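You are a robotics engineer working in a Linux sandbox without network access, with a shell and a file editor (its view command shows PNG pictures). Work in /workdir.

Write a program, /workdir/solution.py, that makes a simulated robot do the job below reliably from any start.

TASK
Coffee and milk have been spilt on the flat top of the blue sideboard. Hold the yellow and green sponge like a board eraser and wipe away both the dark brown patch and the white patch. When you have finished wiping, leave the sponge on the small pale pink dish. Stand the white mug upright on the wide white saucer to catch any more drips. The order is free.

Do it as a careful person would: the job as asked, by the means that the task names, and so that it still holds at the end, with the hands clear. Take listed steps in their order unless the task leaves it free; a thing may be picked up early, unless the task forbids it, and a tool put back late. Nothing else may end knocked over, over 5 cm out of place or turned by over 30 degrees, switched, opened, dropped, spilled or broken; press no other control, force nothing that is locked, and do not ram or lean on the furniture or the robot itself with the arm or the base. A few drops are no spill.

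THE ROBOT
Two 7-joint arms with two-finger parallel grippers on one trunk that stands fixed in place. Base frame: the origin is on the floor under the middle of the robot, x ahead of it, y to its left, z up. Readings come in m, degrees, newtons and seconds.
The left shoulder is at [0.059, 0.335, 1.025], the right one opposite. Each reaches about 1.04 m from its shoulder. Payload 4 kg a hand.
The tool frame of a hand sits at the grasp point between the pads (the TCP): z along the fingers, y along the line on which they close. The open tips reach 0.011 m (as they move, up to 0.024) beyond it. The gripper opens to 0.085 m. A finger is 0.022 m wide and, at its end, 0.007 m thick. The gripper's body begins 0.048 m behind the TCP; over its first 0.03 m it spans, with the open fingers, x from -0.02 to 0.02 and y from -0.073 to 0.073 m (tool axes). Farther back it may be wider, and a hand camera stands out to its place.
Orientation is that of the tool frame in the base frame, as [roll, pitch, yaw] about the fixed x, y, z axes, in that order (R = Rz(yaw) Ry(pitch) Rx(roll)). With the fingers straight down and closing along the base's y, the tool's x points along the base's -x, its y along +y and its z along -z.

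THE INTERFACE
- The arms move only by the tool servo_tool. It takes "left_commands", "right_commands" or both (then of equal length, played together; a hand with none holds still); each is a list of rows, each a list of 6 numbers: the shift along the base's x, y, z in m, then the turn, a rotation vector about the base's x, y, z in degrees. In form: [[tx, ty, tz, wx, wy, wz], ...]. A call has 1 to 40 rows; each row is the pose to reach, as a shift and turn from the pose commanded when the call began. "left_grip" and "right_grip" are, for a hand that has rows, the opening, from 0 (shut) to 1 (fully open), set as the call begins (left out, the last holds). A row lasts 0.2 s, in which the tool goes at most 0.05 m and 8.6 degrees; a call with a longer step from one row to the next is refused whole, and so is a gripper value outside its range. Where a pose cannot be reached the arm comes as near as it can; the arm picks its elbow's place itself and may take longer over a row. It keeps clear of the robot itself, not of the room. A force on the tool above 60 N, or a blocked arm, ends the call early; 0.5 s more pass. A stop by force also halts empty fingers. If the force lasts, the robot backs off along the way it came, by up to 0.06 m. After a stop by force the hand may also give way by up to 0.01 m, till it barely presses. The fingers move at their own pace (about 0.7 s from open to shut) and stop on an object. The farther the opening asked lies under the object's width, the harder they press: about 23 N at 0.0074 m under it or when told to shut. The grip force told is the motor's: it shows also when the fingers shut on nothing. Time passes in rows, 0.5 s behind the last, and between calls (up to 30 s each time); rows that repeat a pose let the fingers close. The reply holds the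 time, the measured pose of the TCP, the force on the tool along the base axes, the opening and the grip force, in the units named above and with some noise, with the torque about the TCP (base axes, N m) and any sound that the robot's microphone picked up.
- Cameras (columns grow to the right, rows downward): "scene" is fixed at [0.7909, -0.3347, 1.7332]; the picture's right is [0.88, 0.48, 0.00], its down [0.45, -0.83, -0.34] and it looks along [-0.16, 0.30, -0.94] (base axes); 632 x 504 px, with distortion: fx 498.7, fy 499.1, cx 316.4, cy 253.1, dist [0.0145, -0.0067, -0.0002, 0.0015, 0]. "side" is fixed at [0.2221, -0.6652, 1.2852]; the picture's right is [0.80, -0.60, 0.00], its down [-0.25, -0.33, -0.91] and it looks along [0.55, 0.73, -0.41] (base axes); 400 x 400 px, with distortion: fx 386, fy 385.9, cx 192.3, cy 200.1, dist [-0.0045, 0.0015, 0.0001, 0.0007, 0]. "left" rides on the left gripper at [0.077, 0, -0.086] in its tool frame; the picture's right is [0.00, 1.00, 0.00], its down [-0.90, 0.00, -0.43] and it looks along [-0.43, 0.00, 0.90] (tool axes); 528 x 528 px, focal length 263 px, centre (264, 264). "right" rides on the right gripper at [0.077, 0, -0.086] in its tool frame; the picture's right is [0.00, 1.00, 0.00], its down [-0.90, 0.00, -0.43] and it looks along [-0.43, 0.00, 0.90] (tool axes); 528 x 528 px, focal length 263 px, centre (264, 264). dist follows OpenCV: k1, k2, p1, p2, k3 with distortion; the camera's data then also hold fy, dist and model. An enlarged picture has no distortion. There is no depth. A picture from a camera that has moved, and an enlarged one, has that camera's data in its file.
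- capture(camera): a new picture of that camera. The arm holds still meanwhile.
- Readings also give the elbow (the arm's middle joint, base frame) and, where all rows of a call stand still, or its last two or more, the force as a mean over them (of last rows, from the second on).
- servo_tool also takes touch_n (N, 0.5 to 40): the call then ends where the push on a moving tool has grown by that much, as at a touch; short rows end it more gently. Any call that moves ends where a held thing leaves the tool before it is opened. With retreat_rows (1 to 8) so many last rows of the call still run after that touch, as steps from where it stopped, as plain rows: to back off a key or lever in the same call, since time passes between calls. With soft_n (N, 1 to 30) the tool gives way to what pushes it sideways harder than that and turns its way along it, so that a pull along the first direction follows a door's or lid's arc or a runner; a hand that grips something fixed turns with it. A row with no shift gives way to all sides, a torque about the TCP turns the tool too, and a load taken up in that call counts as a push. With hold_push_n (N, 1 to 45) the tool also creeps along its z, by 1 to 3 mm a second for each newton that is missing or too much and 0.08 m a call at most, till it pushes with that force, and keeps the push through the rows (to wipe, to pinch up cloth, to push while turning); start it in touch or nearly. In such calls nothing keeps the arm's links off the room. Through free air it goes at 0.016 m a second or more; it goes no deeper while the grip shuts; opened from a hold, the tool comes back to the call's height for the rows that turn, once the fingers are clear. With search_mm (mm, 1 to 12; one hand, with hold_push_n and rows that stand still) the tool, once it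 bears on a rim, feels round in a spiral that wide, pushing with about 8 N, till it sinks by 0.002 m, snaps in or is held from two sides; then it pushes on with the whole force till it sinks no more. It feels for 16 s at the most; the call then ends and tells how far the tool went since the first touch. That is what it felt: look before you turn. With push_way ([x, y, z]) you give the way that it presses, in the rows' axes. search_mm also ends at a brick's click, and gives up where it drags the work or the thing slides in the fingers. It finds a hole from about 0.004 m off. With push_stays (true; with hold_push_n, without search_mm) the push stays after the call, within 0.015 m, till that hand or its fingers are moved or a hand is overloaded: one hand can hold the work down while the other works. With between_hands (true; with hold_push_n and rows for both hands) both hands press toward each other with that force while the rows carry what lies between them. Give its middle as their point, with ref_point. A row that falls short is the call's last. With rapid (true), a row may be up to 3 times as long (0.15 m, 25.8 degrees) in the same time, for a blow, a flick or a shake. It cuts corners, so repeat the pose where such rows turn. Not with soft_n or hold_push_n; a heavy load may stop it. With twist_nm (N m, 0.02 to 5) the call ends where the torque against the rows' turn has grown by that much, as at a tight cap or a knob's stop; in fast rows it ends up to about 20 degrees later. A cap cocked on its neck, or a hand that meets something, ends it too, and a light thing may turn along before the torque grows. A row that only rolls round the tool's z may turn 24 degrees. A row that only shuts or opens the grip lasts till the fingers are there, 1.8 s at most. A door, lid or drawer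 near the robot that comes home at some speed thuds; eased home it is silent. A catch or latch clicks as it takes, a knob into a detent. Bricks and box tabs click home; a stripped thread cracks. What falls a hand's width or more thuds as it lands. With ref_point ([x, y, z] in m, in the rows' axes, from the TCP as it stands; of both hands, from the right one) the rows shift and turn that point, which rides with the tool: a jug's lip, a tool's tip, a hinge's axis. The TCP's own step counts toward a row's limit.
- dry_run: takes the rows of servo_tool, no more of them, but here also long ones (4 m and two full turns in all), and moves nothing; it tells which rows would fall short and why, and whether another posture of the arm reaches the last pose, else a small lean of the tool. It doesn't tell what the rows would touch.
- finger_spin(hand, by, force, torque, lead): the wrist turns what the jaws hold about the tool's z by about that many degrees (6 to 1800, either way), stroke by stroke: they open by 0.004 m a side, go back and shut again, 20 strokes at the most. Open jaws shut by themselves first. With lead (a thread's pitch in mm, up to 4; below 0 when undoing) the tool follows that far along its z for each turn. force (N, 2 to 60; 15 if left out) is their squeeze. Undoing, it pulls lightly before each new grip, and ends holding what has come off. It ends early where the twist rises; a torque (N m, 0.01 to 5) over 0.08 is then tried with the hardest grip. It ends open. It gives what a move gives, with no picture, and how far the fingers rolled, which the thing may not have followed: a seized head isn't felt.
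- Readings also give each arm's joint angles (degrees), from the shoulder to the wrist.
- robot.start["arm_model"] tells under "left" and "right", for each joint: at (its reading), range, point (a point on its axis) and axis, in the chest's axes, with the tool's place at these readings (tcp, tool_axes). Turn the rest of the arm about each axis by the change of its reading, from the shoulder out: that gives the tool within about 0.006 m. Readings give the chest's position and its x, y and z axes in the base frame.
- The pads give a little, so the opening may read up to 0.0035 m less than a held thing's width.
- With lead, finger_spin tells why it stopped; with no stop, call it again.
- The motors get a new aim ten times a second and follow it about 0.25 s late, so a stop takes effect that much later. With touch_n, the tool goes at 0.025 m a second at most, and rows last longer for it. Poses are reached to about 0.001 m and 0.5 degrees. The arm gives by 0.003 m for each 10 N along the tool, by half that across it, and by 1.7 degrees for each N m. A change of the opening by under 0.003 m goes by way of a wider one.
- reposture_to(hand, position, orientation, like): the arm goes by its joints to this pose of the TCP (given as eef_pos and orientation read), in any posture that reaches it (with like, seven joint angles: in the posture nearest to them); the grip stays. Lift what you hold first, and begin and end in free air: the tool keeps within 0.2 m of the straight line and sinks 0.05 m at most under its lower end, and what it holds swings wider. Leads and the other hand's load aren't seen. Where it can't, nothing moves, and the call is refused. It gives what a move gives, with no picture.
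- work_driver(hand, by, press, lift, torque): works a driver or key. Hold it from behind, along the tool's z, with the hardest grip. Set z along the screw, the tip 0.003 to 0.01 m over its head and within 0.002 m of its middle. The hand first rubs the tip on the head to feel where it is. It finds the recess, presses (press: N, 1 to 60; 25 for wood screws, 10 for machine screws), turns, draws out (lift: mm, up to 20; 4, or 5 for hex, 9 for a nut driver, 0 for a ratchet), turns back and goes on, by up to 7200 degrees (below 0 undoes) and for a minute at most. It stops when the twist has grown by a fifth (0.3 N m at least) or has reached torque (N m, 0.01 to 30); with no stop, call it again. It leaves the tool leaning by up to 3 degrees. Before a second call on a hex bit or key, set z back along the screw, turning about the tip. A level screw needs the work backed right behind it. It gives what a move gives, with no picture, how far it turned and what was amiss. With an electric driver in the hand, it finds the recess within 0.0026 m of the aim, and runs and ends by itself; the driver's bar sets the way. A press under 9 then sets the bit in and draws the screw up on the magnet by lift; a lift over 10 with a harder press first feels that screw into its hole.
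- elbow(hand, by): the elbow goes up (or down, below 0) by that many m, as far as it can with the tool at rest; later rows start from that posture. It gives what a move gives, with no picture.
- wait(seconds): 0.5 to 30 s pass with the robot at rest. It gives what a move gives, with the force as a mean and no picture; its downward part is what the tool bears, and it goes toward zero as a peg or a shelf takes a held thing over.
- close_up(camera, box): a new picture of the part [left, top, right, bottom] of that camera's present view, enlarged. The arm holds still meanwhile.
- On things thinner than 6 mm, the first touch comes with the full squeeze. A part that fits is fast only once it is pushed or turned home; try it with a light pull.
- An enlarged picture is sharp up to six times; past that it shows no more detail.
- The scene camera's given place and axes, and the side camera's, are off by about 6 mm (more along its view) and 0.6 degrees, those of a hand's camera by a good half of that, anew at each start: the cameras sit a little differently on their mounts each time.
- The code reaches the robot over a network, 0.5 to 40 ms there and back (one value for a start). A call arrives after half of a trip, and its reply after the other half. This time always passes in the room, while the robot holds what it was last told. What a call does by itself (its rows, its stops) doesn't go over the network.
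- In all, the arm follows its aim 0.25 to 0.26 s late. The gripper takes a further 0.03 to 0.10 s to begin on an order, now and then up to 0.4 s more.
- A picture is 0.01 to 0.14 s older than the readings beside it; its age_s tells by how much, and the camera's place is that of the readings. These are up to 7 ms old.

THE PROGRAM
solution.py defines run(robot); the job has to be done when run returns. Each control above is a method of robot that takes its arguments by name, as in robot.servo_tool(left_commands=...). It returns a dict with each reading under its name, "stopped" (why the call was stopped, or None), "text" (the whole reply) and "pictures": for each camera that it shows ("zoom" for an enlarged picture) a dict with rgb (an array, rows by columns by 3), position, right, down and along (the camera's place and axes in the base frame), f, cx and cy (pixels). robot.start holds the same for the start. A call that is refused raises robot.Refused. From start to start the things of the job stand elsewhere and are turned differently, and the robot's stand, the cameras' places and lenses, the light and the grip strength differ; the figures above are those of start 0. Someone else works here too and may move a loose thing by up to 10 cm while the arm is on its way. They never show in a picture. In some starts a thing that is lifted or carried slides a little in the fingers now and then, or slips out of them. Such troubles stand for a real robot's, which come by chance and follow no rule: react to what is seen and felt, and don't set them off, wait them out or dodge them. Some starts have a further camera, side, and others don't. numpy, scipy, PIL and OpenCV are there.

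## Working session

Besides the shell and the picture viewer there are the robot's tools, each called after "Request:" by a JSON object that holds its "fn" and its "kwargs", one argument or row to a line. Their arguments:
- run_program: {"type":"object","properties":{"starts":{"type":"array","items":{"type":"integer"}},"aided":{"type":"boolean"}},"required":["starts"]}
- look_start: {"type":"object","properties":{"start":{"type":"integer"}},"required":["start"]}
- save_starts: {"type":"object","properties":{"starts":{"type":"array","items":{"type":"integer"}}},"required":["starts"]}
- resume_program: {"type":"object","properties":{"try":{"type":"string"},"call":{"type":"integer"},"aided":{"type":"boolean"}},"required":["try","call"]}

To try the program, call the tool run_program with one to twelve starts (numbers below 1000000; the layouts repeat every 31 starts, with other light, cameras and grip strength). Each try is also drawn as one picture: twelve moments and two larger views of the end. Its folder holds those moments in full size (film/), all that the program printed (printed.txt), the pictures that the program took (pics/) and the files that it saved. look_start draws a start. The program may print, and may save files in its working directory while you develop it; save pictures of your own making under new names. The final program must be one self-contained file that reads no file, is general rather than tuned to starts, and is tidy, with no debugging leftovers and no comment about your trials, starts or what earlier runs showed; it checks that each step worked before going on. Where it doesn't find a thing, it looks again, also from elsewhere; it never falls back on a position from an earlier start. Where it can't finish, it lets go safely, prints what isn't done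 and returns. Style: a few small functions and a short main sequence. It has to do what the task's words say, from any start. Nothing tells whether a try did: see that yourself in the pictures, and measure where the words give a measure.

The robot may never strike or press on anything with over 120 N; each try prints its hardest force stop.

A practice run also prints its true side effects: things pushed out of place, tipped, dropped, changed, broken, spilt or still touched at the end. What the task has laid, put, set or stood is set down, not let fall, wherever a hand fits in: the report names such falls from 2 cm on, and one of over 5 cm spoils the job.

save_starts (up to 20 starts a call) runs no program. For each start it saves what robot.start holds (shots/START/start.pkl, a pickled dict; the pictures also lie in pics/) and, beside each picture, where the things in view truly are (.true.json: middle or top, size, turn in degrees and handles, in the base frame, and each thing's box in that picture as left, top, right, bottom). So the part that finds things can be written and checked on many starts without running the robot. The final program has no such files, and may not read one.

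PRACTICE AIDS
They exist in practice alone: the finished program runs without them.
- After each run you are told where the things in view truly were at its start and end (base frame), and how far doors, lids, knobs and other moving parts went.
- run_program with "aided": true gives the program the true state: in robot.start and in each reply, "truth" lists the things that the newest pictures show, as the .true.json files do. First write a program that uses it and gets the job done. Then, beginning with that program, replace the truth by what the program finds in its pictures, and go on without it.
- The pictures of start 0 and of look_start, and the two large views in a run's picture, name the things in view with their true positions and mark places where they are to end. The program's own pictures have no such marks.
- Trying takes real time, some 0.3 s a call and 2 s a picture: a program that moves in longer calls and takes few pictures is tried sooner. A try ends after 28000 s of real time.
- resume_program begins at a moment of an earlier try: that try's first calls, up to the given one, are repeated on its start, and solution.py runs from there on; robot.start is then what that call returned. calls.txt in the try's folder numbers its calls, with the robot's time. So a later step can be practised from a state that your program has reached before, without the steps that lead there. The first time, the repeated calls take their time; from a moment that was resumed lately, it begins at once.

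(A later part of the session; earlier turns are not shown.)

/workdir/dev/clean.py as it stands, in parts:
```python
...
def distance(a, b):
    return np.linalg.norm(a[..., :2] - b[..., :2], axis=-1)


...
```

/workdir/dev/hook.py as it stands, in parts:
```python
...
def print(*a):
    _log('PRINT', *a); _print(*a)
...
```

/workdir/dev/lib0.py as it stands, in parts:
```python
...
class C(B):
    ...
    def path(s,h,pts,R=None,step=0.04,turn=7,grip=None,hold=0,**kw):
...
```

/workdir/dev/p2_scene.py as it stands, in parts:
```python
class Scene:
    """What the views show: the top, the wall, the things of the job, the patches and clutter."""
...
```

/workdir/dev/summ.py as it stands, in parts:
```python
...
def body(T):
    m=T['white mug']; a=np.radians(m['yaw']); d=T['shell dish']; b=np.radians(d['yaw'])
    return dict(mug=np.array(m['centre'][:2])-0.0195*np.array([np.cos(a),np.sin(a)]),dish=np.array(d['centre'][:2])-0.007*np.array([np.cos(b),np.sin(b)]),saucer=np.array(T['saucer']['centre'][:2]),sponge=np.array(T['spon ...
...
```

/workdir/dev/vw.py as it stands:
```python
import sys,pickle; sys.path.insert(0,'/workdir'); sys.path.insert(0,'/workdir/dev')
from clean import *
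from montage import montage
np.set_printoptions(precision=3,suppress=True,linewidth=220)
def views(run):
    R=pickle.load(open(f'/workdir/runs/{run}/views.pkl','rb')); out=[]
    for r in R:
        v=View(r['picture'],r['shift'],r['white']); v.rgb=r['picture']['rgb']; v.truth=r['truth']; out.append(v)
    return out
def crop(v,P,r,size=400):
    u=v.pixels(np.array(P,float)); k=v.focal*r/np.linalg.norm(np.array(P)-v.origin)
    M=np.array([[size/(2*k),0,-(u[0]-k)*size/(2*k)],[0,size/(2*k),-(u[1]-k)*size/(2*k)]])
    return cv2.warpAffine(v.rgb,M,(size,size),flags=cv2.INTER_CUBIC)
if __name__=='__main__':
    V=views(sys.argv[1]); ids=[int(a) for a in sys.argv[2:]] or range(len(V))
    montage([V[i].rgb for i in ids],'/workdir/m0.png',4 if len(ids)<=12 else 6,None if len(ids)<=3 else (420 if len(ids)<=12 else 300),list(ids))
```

```bash
cd /workdir && python3 dev/summ.py 012 && sed -n 1,200p runs/012_start50/log.txt | cut -c1-330 | sed -n 30,130p
```

```text
012_start44 mug 0(t0) sp 0 td 7 8 8 32 lift 0.913 0.862 0.862 0.877 grasp left,0.915,0.153,0.883,0,60,-35. right,0.719,-0.361,0.832,0,40,-36.756 dryfail 0   
012_start45 mug 12(t5) sp 2 td 34 5 5 29 lift 0.913 0.877 0.862 0.877 grasp right,0.835,0.096,0.883,0,40,30. right,0.653,-0.474,0.832,0,30,-98.523 dryfail 0 ['#21[-0.1, -3.0, 5.4]']  
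012_start46 mug 4(t0) sp 7 td 7 6 7 30 lift 0.913 0.862 0.862 0.877 grasp right,0.884,0.196,0.883,0,70,35. right,0.574,-0.16,0.832,0,30,39.045 dryfail 0   
012_start47 mug 1(t0) sp 1 td 10 7 7 31 lift 0.913 0.862 0.862 0.877 grasp left,0.865,0.176,0.883,0,40,-15. right,0.573,-0.164,0.832,0,20,15.096 dryfail 0   
012_start49 mug 2(t0) sp 4 td 6 6 7 31 lift 0.928 0.862 0.862 0.877 grasp left,0.831,0.115,0.883,0,40,-15. right,0.65,-0.325,0.832,0,30,-84.851 dryfail 0   
012_start50 mug 10(t0) sp 6 td 11 5 5 30 lift 0.913 0.913 0.862 0.862 0.877 grasp left,0.908,0.337,0.883,0,40,-15. left,0.899,0.418,0.883,0,35,-20. left,0.903,0.382,0.883,0,40,-20. left,0.597,-0.184,0.832,0,45,-72.596 dryfail 0   ['the mug is no longer where it was', 'the mug is not in the fingers']
012_start62 mug 2(t0) sp 3 td 8 7 7 31 lift 0.913 0.862 0.862 0.877 grasp right,0.845,0.115,0.883,0,65,60. right,0.683,-0.177,0.832,0,30,96.188 dryfail 0   
012_start64 mug 3(t0) sp 4 td 6 7 7 31 lift 0.913 0.862 0.862 0.877 grasp left,0.883,0.341,0.883,0,40,-40. right,0.652,-0.172,0.832,0,30,-26.561 dryfail 0   
012_start67 mug 2(t0) sp 5 td 6 9 10 34 lift 0.913 0.862 0.862 0.877 grasp left,0.821,0.237,0.883,0,35,15. right,0.664,-0.258,0.832,0,35,-3.385 dryfail 0   
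012_start73 mug 2(t0) sp 1 td 7 7 8 32 lift 0.913 0.862 0.862 0.877 grasp left,0.836,0.247,0.883,0,40,-10. right,0.848,-0.135,0.832,0,35,-19.856 dryfail 0   
012_start94 mug 6(t0) sp 4 td 7 3 3 27 lift 0.913 0.862 0.862 0.877 grasp left,0.833,0.14,0.883,0,40,-30. right,0.652,-0.171,0.832,0,30,33.914 dryfail 0   ['the mug is no longer where it was']
012_start102 mug 2(t0) sp 2 td 6 7 8 32 lift 0.913 0.862 0.862 0.877 grasp left,0.908,0.383,0.883,0,40,-15. right,0.587,-0.315,0.832,0,30,82.945 dryfail 0   
< plan_grasp 1.0s ('left', array([  0.904,   0.338,   0.883,   0.   ,  40.   , -15.   ]))
  #8 t 21.9 r 5  [0.5684, -0.1407, 1.1702] [179.8, -28.0, 15.1] F [-0.3, 0.4, 0.1] T [0.01, -0.01, 0.01] w 0.0851 0.1  
  #9 t 24.6 l 11  [0.8366, 0.3553, 0.9668] [179.8, -39.9, -14.7] F [0.1, 0.1, 0.3] T [0.0, 0.0, 0.02] w 0.0851 0.1  
  #10 capture {'camera': 'left'}
    view 2 onge[0.598,-0.187,0.816] dish[0.785,-0.241,0.814,-3.0,0]  mug[0.901,0.354,0.849,116.0,0] ucer[0.85,0.084,0.81,-167.0,0]  box[0.729,0.402,0.836,-72.0,0]
       mug [  0.908   0.337   0.8   -19.047] 0.64
    locate mug True [  0.908   0.337   0.8   117.   ]
> plan_grasp
  #11 dry every row is in reach
< plan_grasp 0.6s ('left', array([  0.908,   0.337,   0.883,   0.   ,  40.   , -15.   ]))
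  #12 t 26.8 l 5  [0.8708, 0.3468, 0.9295] [179.8, -40.0, -14.7] F [0.2, 0.2, 0.0] T [-0.01, 0.01, -0.01] w 0.0851 0.1  
  #13 capture {'camera': 'left'}
    view 3 onge[0.598,-0.187,0.816] dish[0.785,-0.241,0.814,-3.0,0]  mug[0.892,0.434,0.849,116.0,0] ucer[0.85,0.084,0.81,-167.0,0]  box[0.729,0.402,0.836,-72.0,0]
       mug None 0.00
    locate mug False [  0.908   0.337   0.8   117.   ]
PRINT Setback: the mug is no longer where it was
> let_go
  #14 t 29.4 l 10  [0.8024, 0.3663, 1.0132] [179.8, -40.0, -14.7] F [-0.7, 0.0, 0.2] T [0.01, 0.0, -0.01] w 0.0851 0.1  
< let_go 0.0s 
> survey
  #15 t 30.9 r 5  [0.5899, -0.2196, 1.167] [-179.9, -28.1, -0.1] F [-0.9, 0.0, 0.5] T [0.0, 0.02, 0.01] w 0.0851 0.0  
  #16 t 33.4 l 10  [0.5908, 0.2203, 1.169] [180.0, -28.0, 0.0] F [-0.1, -0.3, -0.7] T [-0.03, -0.01, -0.01] w 0.0851 0.1  
  #17 capture {'camera': 'left'}
    view 4 onge[0.598,-0.187,0.816] dish[0.785,-0.241,0.814,-3.0,0]  mug[0.892,0.434,0.849,116.0,0] ucer[0.85,0.084,0.81,-167.0,0]  box[0.729,0.402,0.836,-72.0,0]
  #18 capture {'camera': 'right'}
    view 5 onge[0.598,-0.187,0.816] dish[0.785,-0.241,0.814,-3.0,0]  mug[0.892,0.434,0.849,116.0,0] ucer[0.85,0.084,0.81,-167.0,0]  box[0.729,0.402,0.836,-72.0,0]
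       sponge [  0.597  -0.207   0.769 109.317] -0.00
       sponge [  0.599  -0.189   0.794 -71.689] 0.88
    locate sponge True [  0.599  -0.189   0.794 -71.689]
       saucer [  0.849   0.085   0.8   -31.589] 0.89
       saucer [ 0.85   0.083  0.8   52.508] 0.85
    locate saucer True [  0.849   0.084   0.8   -31.589]
       mug [ 0.896  0.418  0.8   34.79 ] 0.64
       mug [ 0.856  0.045  0.8   48.137] 0.14
    locate mug True [  0.896   0.418   0.8   117.   ]
       dish [  0.776  -0.238   0.8   -71.315] 0.63
       dish [ 0.779 -0.243  0.8   -7.372] 0.78
    locate dish True [ 0.778 -0.241  0.8   -7.372]
< survey 2.0s ({'sponge': array([  0.599,  -0.189,   0.794, -71.689]), 'saucer': array([  0.849,   0.084,   0.8  , -31.589]), 'mug': array([  0.896,   0.418,   0.8  , 117.   ]), 'dish': array([ 0.778, -0.241,  0.8  , -7.372])}, [('coffee', array([ 0.668, -0.049]), 430), ('milk', array([0.669, 0.109]), 498)])
> left_to_do
< left_to_do 0.0s ['coffee', 'milk', 'mug', 'sponge']
> take
> plan_grasp
  #19 dry every row is in reach
< plan_grasp 1.1s ('left', array([  0.896,   0.418,   0.883,   0.   ,  35.   , -25.   ]))
  #20 t 37.9 r 5  [0.5711, -0.141, 1.1689] [-180.0, -28.0, 14.9] F [0.2, -0.1, 0.7] T [-0.01, 0.0, 0.0] w 0.0851 0.1  
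  #21 t 40.8 l 12  [0.8378, 0.4459, 0.9738] [179.9, -35.3, -24.8] F [0.4, -0.3, -0.9] T [-0.01, 0.01, -0.03] w 0.0851 0.0  
  #22 capture {'camera': 'left'}
    view 6 onge[0.598,-0.187,0.816] dish[0.785,-0.241,0.814,-3.0,0]  mug[0.892,0.434,0.849,116.0,0] ucer[0.85,0.084,0.81,-167.0,0]  box[0.729,0.402,0.836,-72.0,0]
       mug [  0.899   0.418   0.8   -30.536] 0.68
    locate mug True [  0.899   0.418   0.8   117.   ]
> plan_grasp
  #23 dry every row is in reach
< plan_grasp 0.5s ('left', array([  0.899,   0.418,   0.883,   0.   ,  35.   , -20.   ]))
  #24 t 43.0 l 5  [0.865, 0.4306, 0.9329] [-179.7, -35.0, -20.3] F [0.1, 0.5, 0.6] T [-0.03, -0.01, 0.02] w 0.0851 0.1  
  #25 capture {'camera': 'left'}
    view 7 onge[0.598,-0.187,0.816] dish[0.785,-0.241,0.814,-3.0,0]  mug[0.892,0.434,0.849,116.0,0] ucer[0.85,0.084,0.81,-167.0,0]  box[0.729,0.402,0.836,-72.0,0]
       mug [  0.898   0.417   0.8   -36.343] 0.53
    locate mug True [  0.898   0.417   0.8   117.   ]
  #26 t 46.4 l 9 {'touch_n': 4} [0.8976, 0.4171, 0.8837] [-179.7, -35.0, -20.3] F [-0.5, -0.7, -0.1] T [0.03, 0.03, -0.05] w 0.0851 0.0  
  #27 t 48.3 l 6 {'left_grip': 0.7764705882352941} [0.8977, 0.4176, 0.8843] [-179.6, -35.0, -20.3] F [0.0, 1.6, 0.8] T [0.02, -0.04, 0.0] w 0.0773 35.8  
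< take 1.7s 
> hover
> plan_seat
< plan_seat 0.0s [  0.849   0.084   0.889   0.     35.    -20.   ]
> plan_carry
< plan_carry 0.3s [[  0.898   0.417   0.913   0.     35.    -20.   ] [  0.874   0.251   0.913   0.     35.    -20.   ] [  0.849   0.084   0.913   0.     35.    -20.   ]]
  #28 t 50.3 r 6  [0.5714, -0.2745, 1.1704] [-180.0, -28.0, 14.9] F [1.1, -1.2, 0.7] T [-0.01, 0.01, -0.01] w 0.0851 0.0  
  #29 t 52.3 l 22  [0.8862, 0.3386, 0.914] [-179.8, -35.0, -20.3] F [-0.6, 0.0, 0.2] T [0.08, -0.01, 0.04] w 0.0662 0.0 stopped in row 8 (left hand): the held thing left the tool; the commanded pose is now the measured one 
PRINT Setback: the mug is not in the fingers
> let_go
  #30 t 54.2 l 6 {'left_grip': 1.0} [0.8869, 0.3395, 0.9136] [-179.9, -35.0, -19.9] F [0.1, -0.5, -0.2] T [-0.03, 0.02, 0.0] w 0.0851 0.1  
  #31 t 57.0 l 11  [0.8274, 0.3615, 1.0034] [-179.9, -35.0, -19.9] F [0.8, -0.6, 0.9] T [0.03, 0.01, 0.02] w 0.0851 0.1  
< let_go 0.0s 
> survey
  #32 t 58.5 r 5  [0.5921, -0.2176, 1.1671] [180.0, -27.9, -0.1] F [-0.2, 0.3, -0.3] T [-0.02, 0.01, 0.02] w 0.0851 0.0  
  #33 t 59.6 r 3  [0.5902, -0.2212, 1.1681] [180.0, -27.9, 0.0] F [-0.4, -0.4, -0.7] T [-0.03, 0.0, -0.02] w 0.0851 0.1  
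  #34 t 62.3 l 11  [0.5899, 0.2203, 1.1668] [-179.7, -28.1, 0.2] F [-0.4, -0.2, -0.8] T [-0.01, -0.04, 0.0] w 0.0851 0.1  
  #35 capture {'camera': 'left'}
    view 8 onge[0.598,-0.187,0.816] dish[0.785,-0.241,0.814,-3.0,0]  mug[0.897,0.399,0.849,111.0,0] ucer[0.85,0.084,0.81,-167.0,0]  box[0.729,0.402,0.836,-72.0,0]
  #36 capture {'camera': 'right'}
    view 9 onge[0.598,-0.187,0.816] dish[0.785,-0.241,0.814,-3.0,0]  mug[0.897,0.399,0.849,111.0,0] ucer[0.85,0.084,0.81,-167.0,0]  box[0.729,0.402,0.836,-72.0,0]
       sponge [  0.596  -0.218   0.754 109.996] -0.00
       sponge [  0.599  -0.189   0.792 -71.632] 0.85
    locate sponge True [  0.599  -0.189   0.792 -71.632]
       saucer [  0.849   0.085   0.8   -31.352] 0.89
       saucer [ 0.851  0.083  0.8   52.652] 0.85
    locate saucer True [  0.85    0.084   0.8   -31.352]
       mug [ 0.9    0.383  0.8   29.184] 0.62
       mug [ 0.851  0.043  0.806 48.683] 0.14
    locate mug True [  0.9     0.383   0.8   114.   ]
       dish [  0.776  -0.233   0.8   -71.026] 0.40
       dish [ 0.779 -0.242  0.8   -6.629] 0.77
    locate dish True [ 0.778 -0.24   0.8   -6.629]
< survey 1.7s ({'sponge': array([  0.599,  -0.189,   0.792, -71.632]), 'saucer': array([  0.85 ,   0.084,   0.8  , -31.352]), 'mug': array([  0.9  ,   0.383,   0.8  , 114.   ]), 'dish': array([ 0.778, -0.24 ,  0.8  , -6.629])}, [('coffee', array([ 0.667, -0.049]), 430), ('milk', array([0.669, 0.109]), 504)])
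> left_to_do
< left_to_do 0.0s ['coffee', 'milk', 'mug', 'sponge']
> take
> plan_grasp
  #37 dry every row is in reach
< plan_grasp 1.0s ('left', array([  0.9  ,   0.383,   0.883,   0.   ,  40.   , -25.   ]))
```

View /workdir/runs/012_start50/film.png

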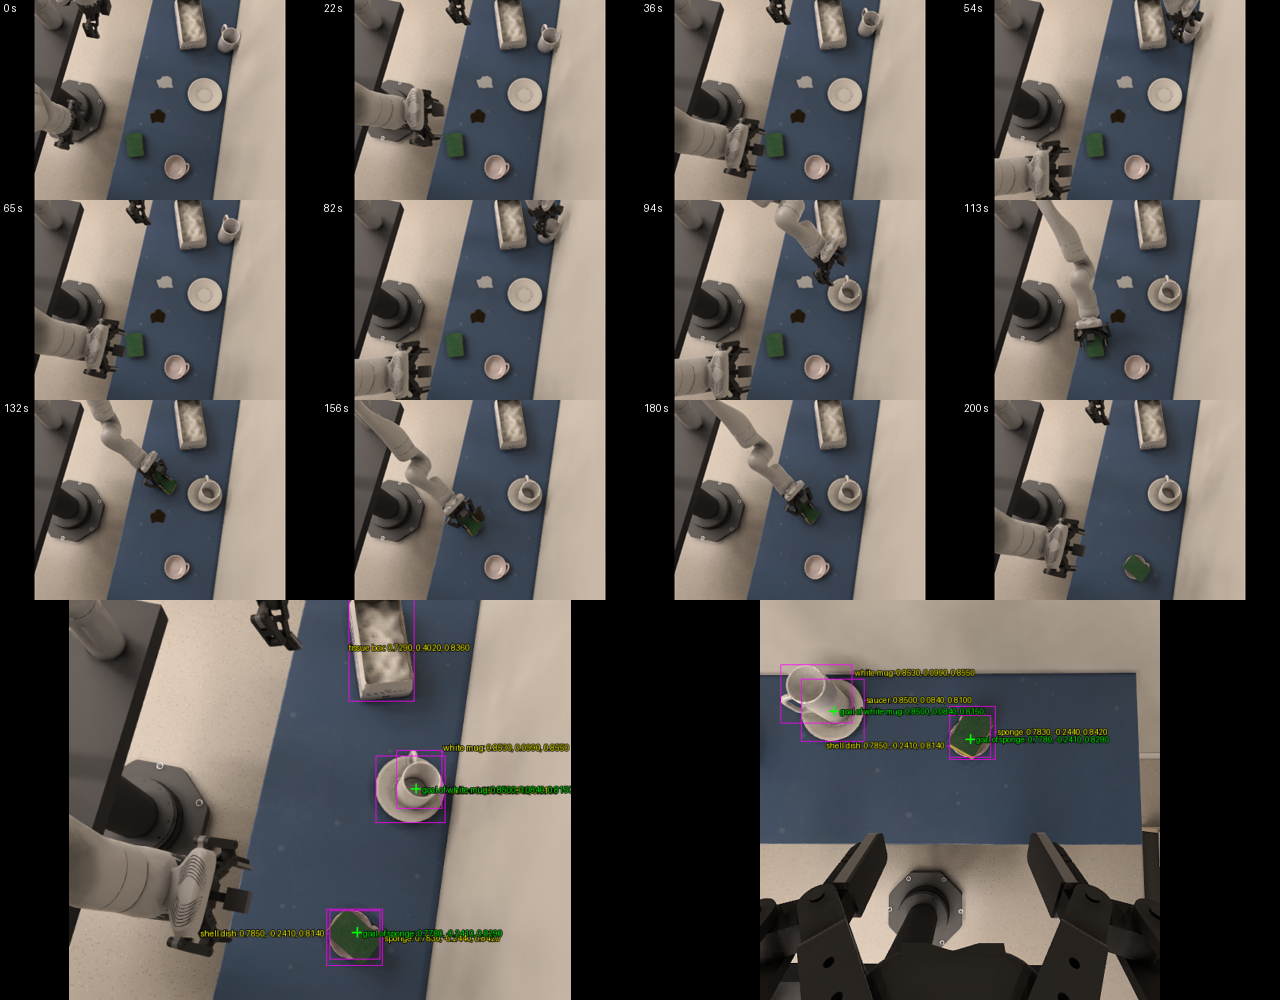

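```bash
cd /workdir && cut -c1-330 runs/012_start45/log.txt | sed -n 26,100p; echo; cut -c1-300 runs/012_start50/log.txt | sed -n 130,185p | grep -v "^ *[<>]"
```

```text
< left_to_do 0.0s ['coffee', 'milk', 'mug', 'sponge']
> take
> plan_grasp
  #7 dry every row is in reach
< plan_grasp 1.0s ('right', array([ 0.834,  0.097,  0.883,  0.   , 40.   , 30.   ]))
  #8 t 22.2 l 8  [0.5706, 0.4239, 1.1682] [179.8, -27.8, -14.9] F [-0.8, -0.1, -0.7] T [-0.04, -0.02, -0.01] w 0.0851 0.1  
  #9 t 23.3 l 3  [0.5694, 0.4201, 1.1708] [179.9, -28.3, -15.0] F [-1.0, 0.2, 0.5] T [0.0, 0.0, 0.01] w 0.0851 0.2  
  #10 t 26.2 r 12  [0.773, 0.0627, 0.9711] [-179.9, -39.9, 29.7] F [0.4, 0.5, -0.4] T [-0.02, 0.0, 0.01] w 0.0852 0.1  
  #11 t 27.3 r 3  [0.7728, 0.0611, 0.9661] [-179.8, -39.9, 30.2] F [-0.2, -0.1, 0.9] T [0.02, 0.03, 0.02] w 0.0852 0.2  
  #12 capture {'camera': 'right'}
    view 2 onge[0.653,-0.474,0.816] dish[0.657,-0.27,0.814,-30.0,0]  mug[0.818,0.088,0.849,-154.0,0] ucer[0.849,-0.114,0.81,-77.0,0]  box[0.729,0.351,0.836,-72.0,0]
       mug [ 0.835  0.096  0.8   28.282] 0.72
    locate mug True [  0.835   0.096   0.8   204.   ]
> plan_grasp
  #13 dry every row is in reach
< plan_grasp 0.5s ('right', array([ 0.835,  0.096,  0.883,  0.   , 40.   , 30.   ]))
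  #14 t 29.4 r 5  [0.8022, 0.0772, 0.9239] [180.0, -40.0, 30.3] F [0.1, 0.6, -0.1] T [-0.02, 0.02, 0.01] w 0.0852 0.1  
  #15 t 30.6 r 3  [0.8017, 0.077, 0.9297] [180.0, -40.0, 30.3] F [0.0, -0.1, 0.4] T [-0.03, -0.01, 0.01] w 0.0852 0.0  
  #16 capture {'camera': 'right'}
    view 3 onge[0.653,-0.474,0.816] dish[0.657,-0.27,0.814,-30.0,0]  mug[0.818,0.088,0.849,-154.0,0] ucer[0.849,-0.114,0.81,-77.0,0]  box[0.729,0.351,0.836,-72.0,0]
       mug [ 0.835  0.096  0.8   27.173] 0.72
    locate mug True [  0.835   0.096   0.8   207.   ]
  #17 t 34.0 r 9 {'touch_n': 4} [0.8346, 0.094, 0.8848] [180.0, -40.0, 30.3] F [0.2, 0.2, -0.1] T [0.0, -0.01, 0.01] w 0.0852 0.2  
  #18 t 36.1 r 6 {'right_grip': 0.7764705882352941} [0.8345, 0.0943, 0.885] [180.0, -40.0, 29.8] F [-1.7, 0.4, 0.5] T [0.09, -0.02, 0.0] w 0.0764 26.5  
< take 1.7s 
> hover
> plan_seat
< plan_seat 0.0s [ 0.851 -0.115  0.889  0.    40.    20.   ]
> plan_carry
< plan_carry 0.3s [[ 0.835  0.096  0.913  0.    40.    30.   ] [ 0.843 -0.009  0.913  0.    40.    25.   ] [ 0.851 -0.115  0.913  0.    40.    20.   ]]
  #19 t 37.5 l 3  [0.5689, 0.4541, 1.1707] [-179.9, -28.2, -15.1] F [0.3, 0.2, 0.3] T [0.0, 0.01, -0.06] w 0.0851 0.1  
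  #20 t 41.2 r 16  [0.8504, -0.1182, 0.917] [179.7, -40.0, 20.4] F [0.5, -0.4, 3.2] T [-0.15, -0.03, 0.01] w 0.0769 26.4  
  #21 t 42.3 r 3  [0.8514, -0.1166, 0.9168] [179.2, -40.5, 20.0] F [-0.1, -3.0, 5.4] T [-0.41, -0.02, 0.02] w 0.0769 26.4  
  #22 t 44.5 l 8  [0.5672, 0.24, 1.1701] [-179.8, -28.2, -15.0] F [-0.2, 0.7, 0.5] T [0.0, 0.04, 0.01] w 0.0851 0.1  
  #23 t 45.6 l 3  [0.571, 0.2462, 1.1694] [-179.8, -28.2, -15.1] F [0.2, -0.3, 0.2] T [-0.02, -0.02, -0.02] w 0.0851 0.1  
  #24 capture {'camera': 'left'}
    view 4 onge[0.653,-0.474,0.816] dish[0.657,-0.27,0.814,-30.0,0]  mug[0.838,-0.113,0.858,-162.0,11] ucer[0.849,-0.114,0.81,-77.0,0]  box[0.729,0.351,0.836,-72.0,0]
       saucer [  0.85   -0.116   0.8   -54.818] 0.87
    locate saucer True [  0.85   -0.116   0.8   -54.818]
< hover 0.4s 
> let_go
> touch_down
  #25 t 46.7 r 7 {'touch_n': 3} [0.8516, -0.1157, 0.9169] [179.3, -40.8, 19.9] F [0.6, 0.2, 0.8] T [-0.03, -0.02, 0.02] w 0.0769 26.2 stopped in row 2 (right hand): the force on the tool changed by as much as was asked; the commanded pose now lies on the row's line, as far along as the tool got 
< touch_down 0.0s 0.03390000000000004
  #26 t 48.6 r 6 {'right_grip': 1.0} [0.8516, -0.1155, 0.917] [179.3, -40.8, 19.9] F [-0.2, -0.1, -1.3] T [-0.01, 0.03, 0.0] w 0.0851 0.1  
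  #27 t 51.3 r 11  [0.7829, -0.1382, 1.0009] [179.3, -40.8, 19.9] F [-0.2, -0.9, -0.4] T [0.02, -0.04, 0.01] w 0.0851 0.1  
< let_go 0.0s 
> survey
  #28 t 53.6 r 9  [0.5903, -0.2197, 1.1677] [-179.9, -28.0, 0.0] F [-0.6, 0.4, -0.2] T [-0.01, 0.0, 0.02] w 0.0851 0.0  
  #29 t 55.1 l 5  [0.5914, 0.2205, 1.1683] [-179.8, -28.2, 0.2] F [0.3, 0.1, -0.1] T [0.01, 0.01, 0.03] w 0.0851 0.1  
  #30 capture {'camera': 'left'}
    view 5 onge[0.653,-0.474,0.816] dish[0.657,-0.27,0.814,-30.0,0]  mug[0.836,-0.111,0.856,-154.0,5] ucer[0.849,-0.114,0.81,-77.0,0]  box[0.729,0.351,0.836,-72.0,0]
  #31 capture {'camera': 'right'}
    view 6 onge[0.653,-0.474,0.816] dish[0.657,-0.27,0.814,-30.0,0]  mug[0.836,-0.111,0.856,-154.0,5] ucer[0.849,-0.114,0.81,-77.0,0]  box[0.729,0.351,0.836,-72.0,0]
       sponge None 0.00
       sponge [ 0.655 -0.474  0.796 81.325] 0.85
    locate sponge True [ 0.655 -0.474  0.796 81.325]
       saucer [  0.85   -0.116   0.8   -55.787] 0.56
       saucer [ 0.849 -0.113  0.8   24.489] 0.65
    locate saucer True [ 0.85  -0.114  0.8   24.489]
       mug [  0.852  -0.107   0.806 -54.849] 0.42
       mug [ 0.852 -0.102  0.806 26.448] 0.39
    locate mug True [  0.852  -0.105   0.806 204.   ]
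       dish None 0.00
       dish [  0.651  -0.265   0.8   -54.475] 0.81
    locate dish True [  0.651  -0.265   0.8   -54.475]
< survey 1.9s ({'sponge': array([ 0.655, -0.474,  0.796, 81.325]), 'saucer': array([ 0.85 , -0.114,  0.8  , 24.489]), 'mug': array([  0.852,  -0.105,   0.806, 204.   ]), 'dish': array([  0.651,  -0.265,   0.8  , -54.475])}, [('coffee', array([ 0.668, -0.098]), 467), ('milk', array([0.67 , 0.059]), 530)])
> left_to_do
< left_to_do 0.0s ['coffee', 'milk', 'sponge']
> take
> plan_grasp
  #32 dry every row is in reach
< plan_grasp 1.4s ('right', array([  0.655,  -0.474,   0.832,   0.   ,  30.   , -98.675]))
  #33 t 60.0 l 5  [0.5711, 0.1408, 1.1675] [-179.7, -28.3, -14.8] F [-0.9, 0.2, -0.5] T [-0.04, 0.04, 0.02] w 0.0851 0.0  
  #34 t 64.3 r 19  [0.6648, -0.4193, 0.9524] [-179.9, -29.7, -98.8] F [-0.6, -0.1, -0.5] T [0.01, 0.0, 0.0] w 0.0851 0.1  

  #38 t 66.5 r 5  [0.5703, -0.14, 1.1716] [179.9, -27.9, 15.2] F [-0.6, -0.1, -0.4] T [0.08, 0.03, 0.0] w 0.0851 0.1  
  #39 t 69.4 l 12  [0.8334, 0.4149, 0.967] [-180.0, -39.9, -24.8] F [0.7, -1.3, -0.9] T [0.0, -0.04, -0.01] w 0.0851 0.1  
  #40 t 70.5 l 3  [0.8373, 0.4123, 0.9673] [-180.0, -39.9, -24.8] F [0.5, 0.1, -0.8] T [0.02, 0.01, 0.04] w 0.0851 0.1  
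  #41 capture {'camera': 'left'}
    view 10 onge[0.598,-0.187,0.816] dish[0.785,-0.241,0.814,-3.0,0]  mug[0.897,0.399,0.849,111.0,0] ucer[0.85,0.084,0.81,-167.0,0]  box[0.729,0.402,0.836,-72.0,0]
       mug [  0.903   0.382   0.8   -29.495] 0.67
    locate mug True [  0.903   0.382   0.8   111.   ]
  #42 dry every row is in reach
  #43 t 72.6 l 5  [0.8687, 0.3938, 0.9273] [-179.8, -40.1, -20.2] F [0.1, 0.6, -0.3] T [-0.02, 0.0, 0.01] w 0.0851 0.1  
  #44 t 73.8 l 3  [0.8662, 0.3963, 0.9307] [-179.8, -40.2, -20.2] F [-0.1, -0.1, 0.1] T [0.01, 0.02, 0.01] w 0.0851 0.2  
  #45 capture {'camera': 'left'}
    view 11 onge[0.598,-0.187,0.816] dish[0.785,-0.241,0.814,-3.0,0]  mug[0.897,0.399,0.849,111.0,0] ucer[0.85,0.084,0.81,-167.0,0]  box[0.729,0.402,0.836,-72.0,0]
       mug [  0.903   0.382   0.8   -29.793] 0.54
    locate mug True [  0.903   0.382   0.8   111.   ]
  #46 t 77.2 l 9 {'touch_n': 4} [0.9021, 0.3832, 0.8833] [-179.8, -40.1, -20.2] F [0.0, 0.1, -0.8] T [0.01, -0.05, 0.01] w 0.0851 0.1  
  #47 t 79.1 l 6 {'left_grip': 0.7764705882352941} [0.902, 0.3829, 0.8837] [-179.8, -40.2, -20.2] F [-0.1, -0.8, 0.1] T [0.0, -0.01, -0.02] w 0.076 32.9  
  #48 t 81.1 r 6  [0.5683, -0.2787, 1.1706] [180.0, -28.1, 15.1] F [0.4, -0.3, -0.2] T [0.0, -0.01, 0.04] w 0.0851 0.1  
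  #49 t 82.2 r 3  [0.5709, -0.2759, 1.1697] [-180.0, -28.0, 15.1] F [0.3, 0.4, -0.1] T [-0.01, 0.01, -0.01] w 0.0851 0.2  
  #50 t 86.7 l 20  [0.8512, 0.0846, 0.9137] [179.9, -40.0, -20.0] F [0.1, -1.1, -2.9] T [-0.01, -0.02, -0.01] w 0.0756 31.6  
  #51 t 87.8 r 3  [0.5712, -0.2758, 1.1697] [-180.0, -28.0, 15.1] F [0.4, 0.0, -0.7] T [0.03, 0.02, 0.01] w 0.0851 0.0  
  #52 capture {'camera': 'right'}
    view 12 onge[0.598,-0.187,0.816] dish[0.785,-0.241,0.814,-3.0,0]  mug[0.849,0.1,0.876,109.0,3] ucer[0.85,0.084,0.81,-167.0,0]  box[0.729,0.402,0.836,-72.0,0]
       saucer [ 0.851  0.082  0.8   54.368] 0.84
    locate saucer True [ 0.851  0.082  0.8   54.368]
  #53 t 89.7 l 7 {'touch_n': 3} [0.8508, 0.0849, 0.8939] [179.9, -40.0, -20.0] F [0.5, 0.1, -2.0] T [-0.02, 0.02, 0.01] w 0.0756 31.7 stopped in row 4 (left hand): the force on the tool changed by as much as was asked; the commanded pose now lies on the row's line, as far along as the tool got 
  #54 t 91.6 l 6 {'left_grip': 1.0} [0.8511, 0.0838, 0.8936] [179.9, -40.0, -20.0] F [0.0, 0.7, -0.6] T [-0.01, 0.01, 0.02] w 0.0853 0.0  
  #55 t 94.1 l 10  [0.7838, 0.1103, 0.9775] [179.9, -40.0, -20.0] F [0.2, 0.3, 0.1] T [-0.03, 0.0, -0.01] w 0.0853 0.1  
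  #56 t 96.6 l 10  [0.5885, 0.2194, 1.1684] [179.9, -28.1, 0.1] F [-0.1, 0.3, 1.1] T [0.02, 0.02, -0.03] w 0.0853 0.0  
  #57 t 98.1 r 5  [0.5912, -0.2213, 1.1683] [179.8, -28.0, 0.2] F [0.0, 0.3, -0.2] T [0.0, 0.03, 0.01] w 0.0851 0.0  
  #58 capture {'camera': 'left'}
    view 13 onge[0.598,-0.187,0.816] dish[0.785,-0.241,0.814,-3.0,0]  mug[0.853,0.099,0.855,108.0,0] ucer[0.85,0.084,0.81,-167.0,0]  box[0.729,0.402,0.836,-72.0,0]
  #59 capture {'camera': 'right'}
    view 14 onge[0.598,-0.187,0.816] dish[0.785,-0.241,0.814,-3.0,0]  mug[0.853,0.099,0.855,108.0,0] ucer[0.85,0.084,0.81,-167.0,0]  box[0.729,0.402,0.836,-72.0,0]
       sponge [  0.597  -0.204   0.773 108.866] -0.00
       sponge [  0.599  -0.189   0.793 -71.863] 0.85
    locate sponge True [  0.599  -0.189   0.793 -71.863]
       saucer [  0.848   0.086   0.8   -30.932] 0.68
       saucer [ 0.849  0.081  0.8   52.738] 0.65
    locate saucer True [  0.849   0.084   0.8   -30.932]
       mug [  0.855   0.084   0.806 -30.546] 0.51
       mug [ 0.857  0.08   0.806 51.734] 0.43
```

View /workdir/runs/012_start45/film.png

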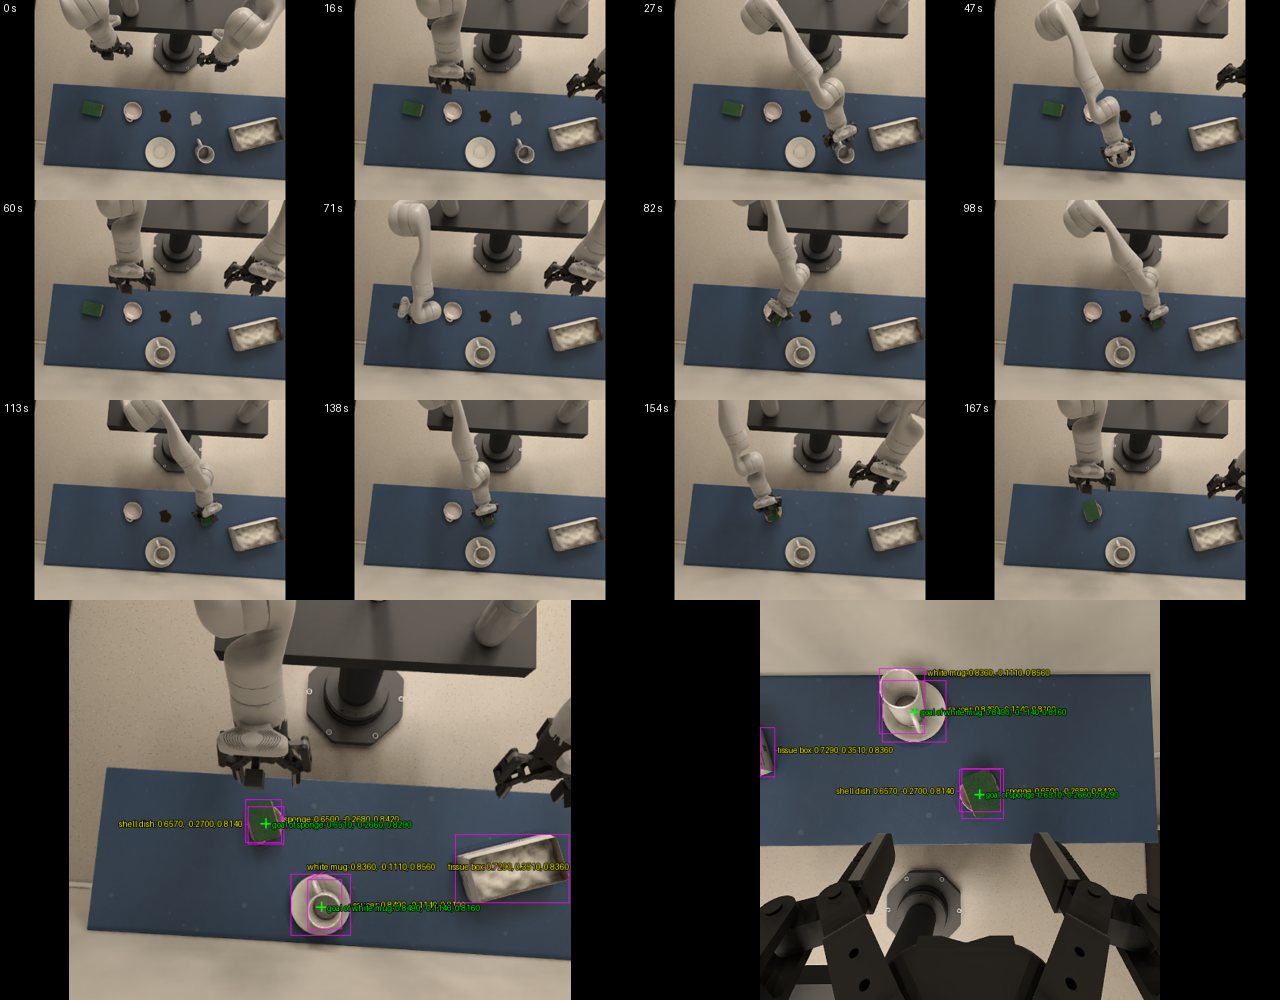

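```bash
cd /workdir && cat > dev/t_seat.py <<'EOF'
import sys,glob; sys.path.insert(0,'/workdir/dev')
from summ import *
for r in sorted(r for p in sys.argv[1:] for r in glob.glob(f'/workdir/runs/{p}*')):
    name=r.split('/')[-1]; V=views(name); sc=Scene(V[-2:]); c=body(V[-1].truth); t=sc.things
    f=lambda a,b:'%4.1f/%4.1f'%(distance(t[a],t[b])*1e3,distance(c[a],c[b])*1e3) if a in t and b in t else 'missing'
    print(name,'mug est/true',f('mug','saucer'),'sponge',f('sponge','dish'),'z %.3f'%t['sponge'][2],{n:round(float(distance(t[n],c[n])*1e3),1) for n in t})
EOF
python3 dev/t_seat.py 010 012; cat dev/t_plan.py
```

```text
010_start1 mug est/true  3.3/ 0.7 sponge  5.0/ 3.7 z 0.823 {'sponge': 1.6, 'saucer': 1.7, 'mug': 2.3, 'dish': 2.7}
010_start10 mug est/true  3.0/ 2.0 sponge  5.3/ 9.1 z 0.821 {'sponge': 5.2, 'saucer': 2.9, 'mug': 4.0, 'dish': 9.5}
010_start12 mug est/true  1.4/ 3.6 sponge  4.0/ 4.9 z 0.830 {'sponge': 3.8, 'saucer': 3.2, 'mug': 1.9, 'dish': 4.4}
010_start17 mug est/true  5.8/ 7.8 sponge  7.2/ 7.3 z 0.825 {'sponge': 2.3, 'saucer': 5.4, 'mug': 4.0, 'dish': 2.8}
010_start3 mug est/true  2.5/ 1.8 sponge  4.4/ 2.6 z 0.822 {'sponge': 1.1, 'saucer': 2.2, 'mug': 3.1, 'dish': 7.5}
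010_start4 mug est/true  3.9/ 3.7 sponge 12.8/11.6 z 0.826 {'sponge': 4.4, 'saucer': 3.3, 'mug': 4.7, 'dish': 6.7}
010_start6 mug est/true  2.9/ 3.0 sponge  4.6/ 0.6 z 0.822 {'sponge': 1.5, 'saucer': 3.6, 'mug': 4.3, 'dish': 5.2}
010_start7 mug est/true  1.7/ 1.8 sponge 10.2/ 0.9 z 0.824 {'sponge': 1.1, 'saucer': 1.8, 'mug': 2.0, 'dish': 11.3}
010_start8 mug est/true  2.8/ 3.9 sponge  0.0/ 4.0 z 0.822 {'sponge': 4.7, 'saucer': 1.5, 'mug': 3.7, 'dish': 8.7}
010_start9 mug est/true  3.7/ 5.1 sponge  4.2/ 1.6 z 0.827 {'sponge': 2.5, 'saucer': 1.6, 'mug': 1.0, 'dish': 7.6}
012_start102 mug est/true  2.0/ 2.4 sponge  3.3/ 2.5 z 0.826 {'sponge': 1.8, 'saucer': 2.0, 'mug': 3.6, 'dish': 7.4}
012_start44 mug est/true  0.1/ 0.5 sponge  5.6/ 0.3 z 0.820 {'sponge': 1.9, 'saucer': 1.3, 'mug': 1.7, 'dish': 6.1}
012_start45 mug est/true  9.0/12.4 sponge  2.5/ 1.8 z 0.819 {'sponge': 1.9, 'saucer': 0.9, 'mug': 3.2, 'dish': 2.2}
012_start46 mug est/true  2.6/ 4.0 sponge  6.7/ 6.5 z 0.827 {'sponge': 3.1, 'saucer': 3.1, 'mug': 2.9, 'dish': 6.0}
012_start47 mug est/true  1.3/ 1.5 sponge  6.1/ 1.4 z 0.822 {'sponge': 2.3, 'saucer': 0.9, 'mug': 0.7, 'dish': 8.3}
012_start49 mug est/true  2.0/ 1.5 sponge  5.2/ 4.0 z 0.822 {'sponge': 0.6, 'saucer': 0.6, 'mug': 1.1, 'dish': 1.8}
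012_start50 mug est/true  7.3/ 9.7 sponge  8.8/ 6.0 z 0.823 {'sponge': 1.3, 'saucer': 1.6, 'mug': 4.0, 'dish': 1.8}
012_start62 mug est/true  0.8/ 2.4 sponge 11.6/ 3.5 z 0.826 {'sponge': 1.3, 'saucer': 1.3, 'mug': 1.1, 'dish': 9.1}
012_start64 mug est/true  2.2/ 2.9 sponge  8.1/ 3.9 z 0.822 {'sponge': 2.8, 'saucer': 3.4, 'mug': 2.8, 'dish': 7.1}
012_start67 mug est/true  1.2/ 1.8 sponge  7.9/ 5.3 z 0.829 {'sponge': 2.5, 'saucer': 1.4, 'mug': 0.3, 'dish': 4.8}
012_start73 mug est/true  1.4/ 1.7 sponge  3.7/ 0.5 z 0.824 {'sponge': 2.2, 'saucer': 2.0, 'mug': 4.1, 'dish': 6.1}
012_start94 mug est/true  4.1/ 6.4 sponge 13.1/ 4.0 z 0.819 {'sponge': 4.2, 'saucer': 6.2, 'mug': 4.1, 'dish': 10.0}
import sys,time; sys.path.insert(0,'/workdir/dev')
from t_scene import mk,D
from clean import *
np.set_printoptions(precision=3,suppress=True,linewidth=220)
class A:
    def can_reach(s,*a): return True
for s in D:
    VV=mk(s); sc=Scene([VV['sl'],VV['sr']]); t=time.time()
    ways=sorted((w for h in SIDE for w in grasps(sc,'mug',h,[seat_of(sc,'mug')])),key=lambda w:w[0]); c,h,g=ways[0]
    grip=Grip(h,'mug',g[2]-TOP,g[4],sc.things['mug'][3]-g[5]); goal=plan_seat(sc,grip,[seat_of(sc,'mug')])
    txt='%d mug %s c%.2f z%.3f lean %d head %d rel %d'%(s,h,c,g[2],g[4],g[5],(grip.yaw+180)%360-180)
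    if goal is not None:
        w=plan_carry(sc,grip,g,goal); txt+=' -> %d lift %.3f bend %.2f st %.2f'%(goal[5],w[1,2]-g[2],distance(w[1],(w[0]+w[2])/2),strain(h,between(w,.02),sc.obstacles('mug'),sc.wall,grip).max())
        sc.things['mug']=np.r_[goal[:2],.806,goal[5]+grip.yaw]
    ways=sorted((w for h in SIDE for w in grasps(sc,'sponge',h,[p.mean(0) for p in sc.patches]+[seat_of(sc,'sponge')])),key=lambda w:w[0]); c,h,g=ways[0]
    grip=Grip(h,'sponge',.032,g[4],0)
    txt+=' | sponge %s c%.2f tw %d lean %d head %d mis %d'%(h,c,g[3],g[4],g[5],(g[5]-sc.things['sponge'][3]+90)%180-90)
    for p in sc.patches[::-1]:
        st=plan_strokes(sc,grip,p); w=plan_carry(sc,grip,g,st[0]); g=st[-1]
        txt+=' | l%.3f h%d %s'%(w[1,2]-.832,st[0,5],np.round(distance(st[::2],st[1::2])*1000))
    goal=plan_seat(sc,grip,[seat_of(sc,'sponge')])
    txt+=' | dish %s'%(None if goal is None else (goal[5],round(plan_carry(sc,grip,g,goal)[1,2]-.832,3)),)
    print(txt.replace('np.float64',''),'%.1fs'%(time.time()-t))
```

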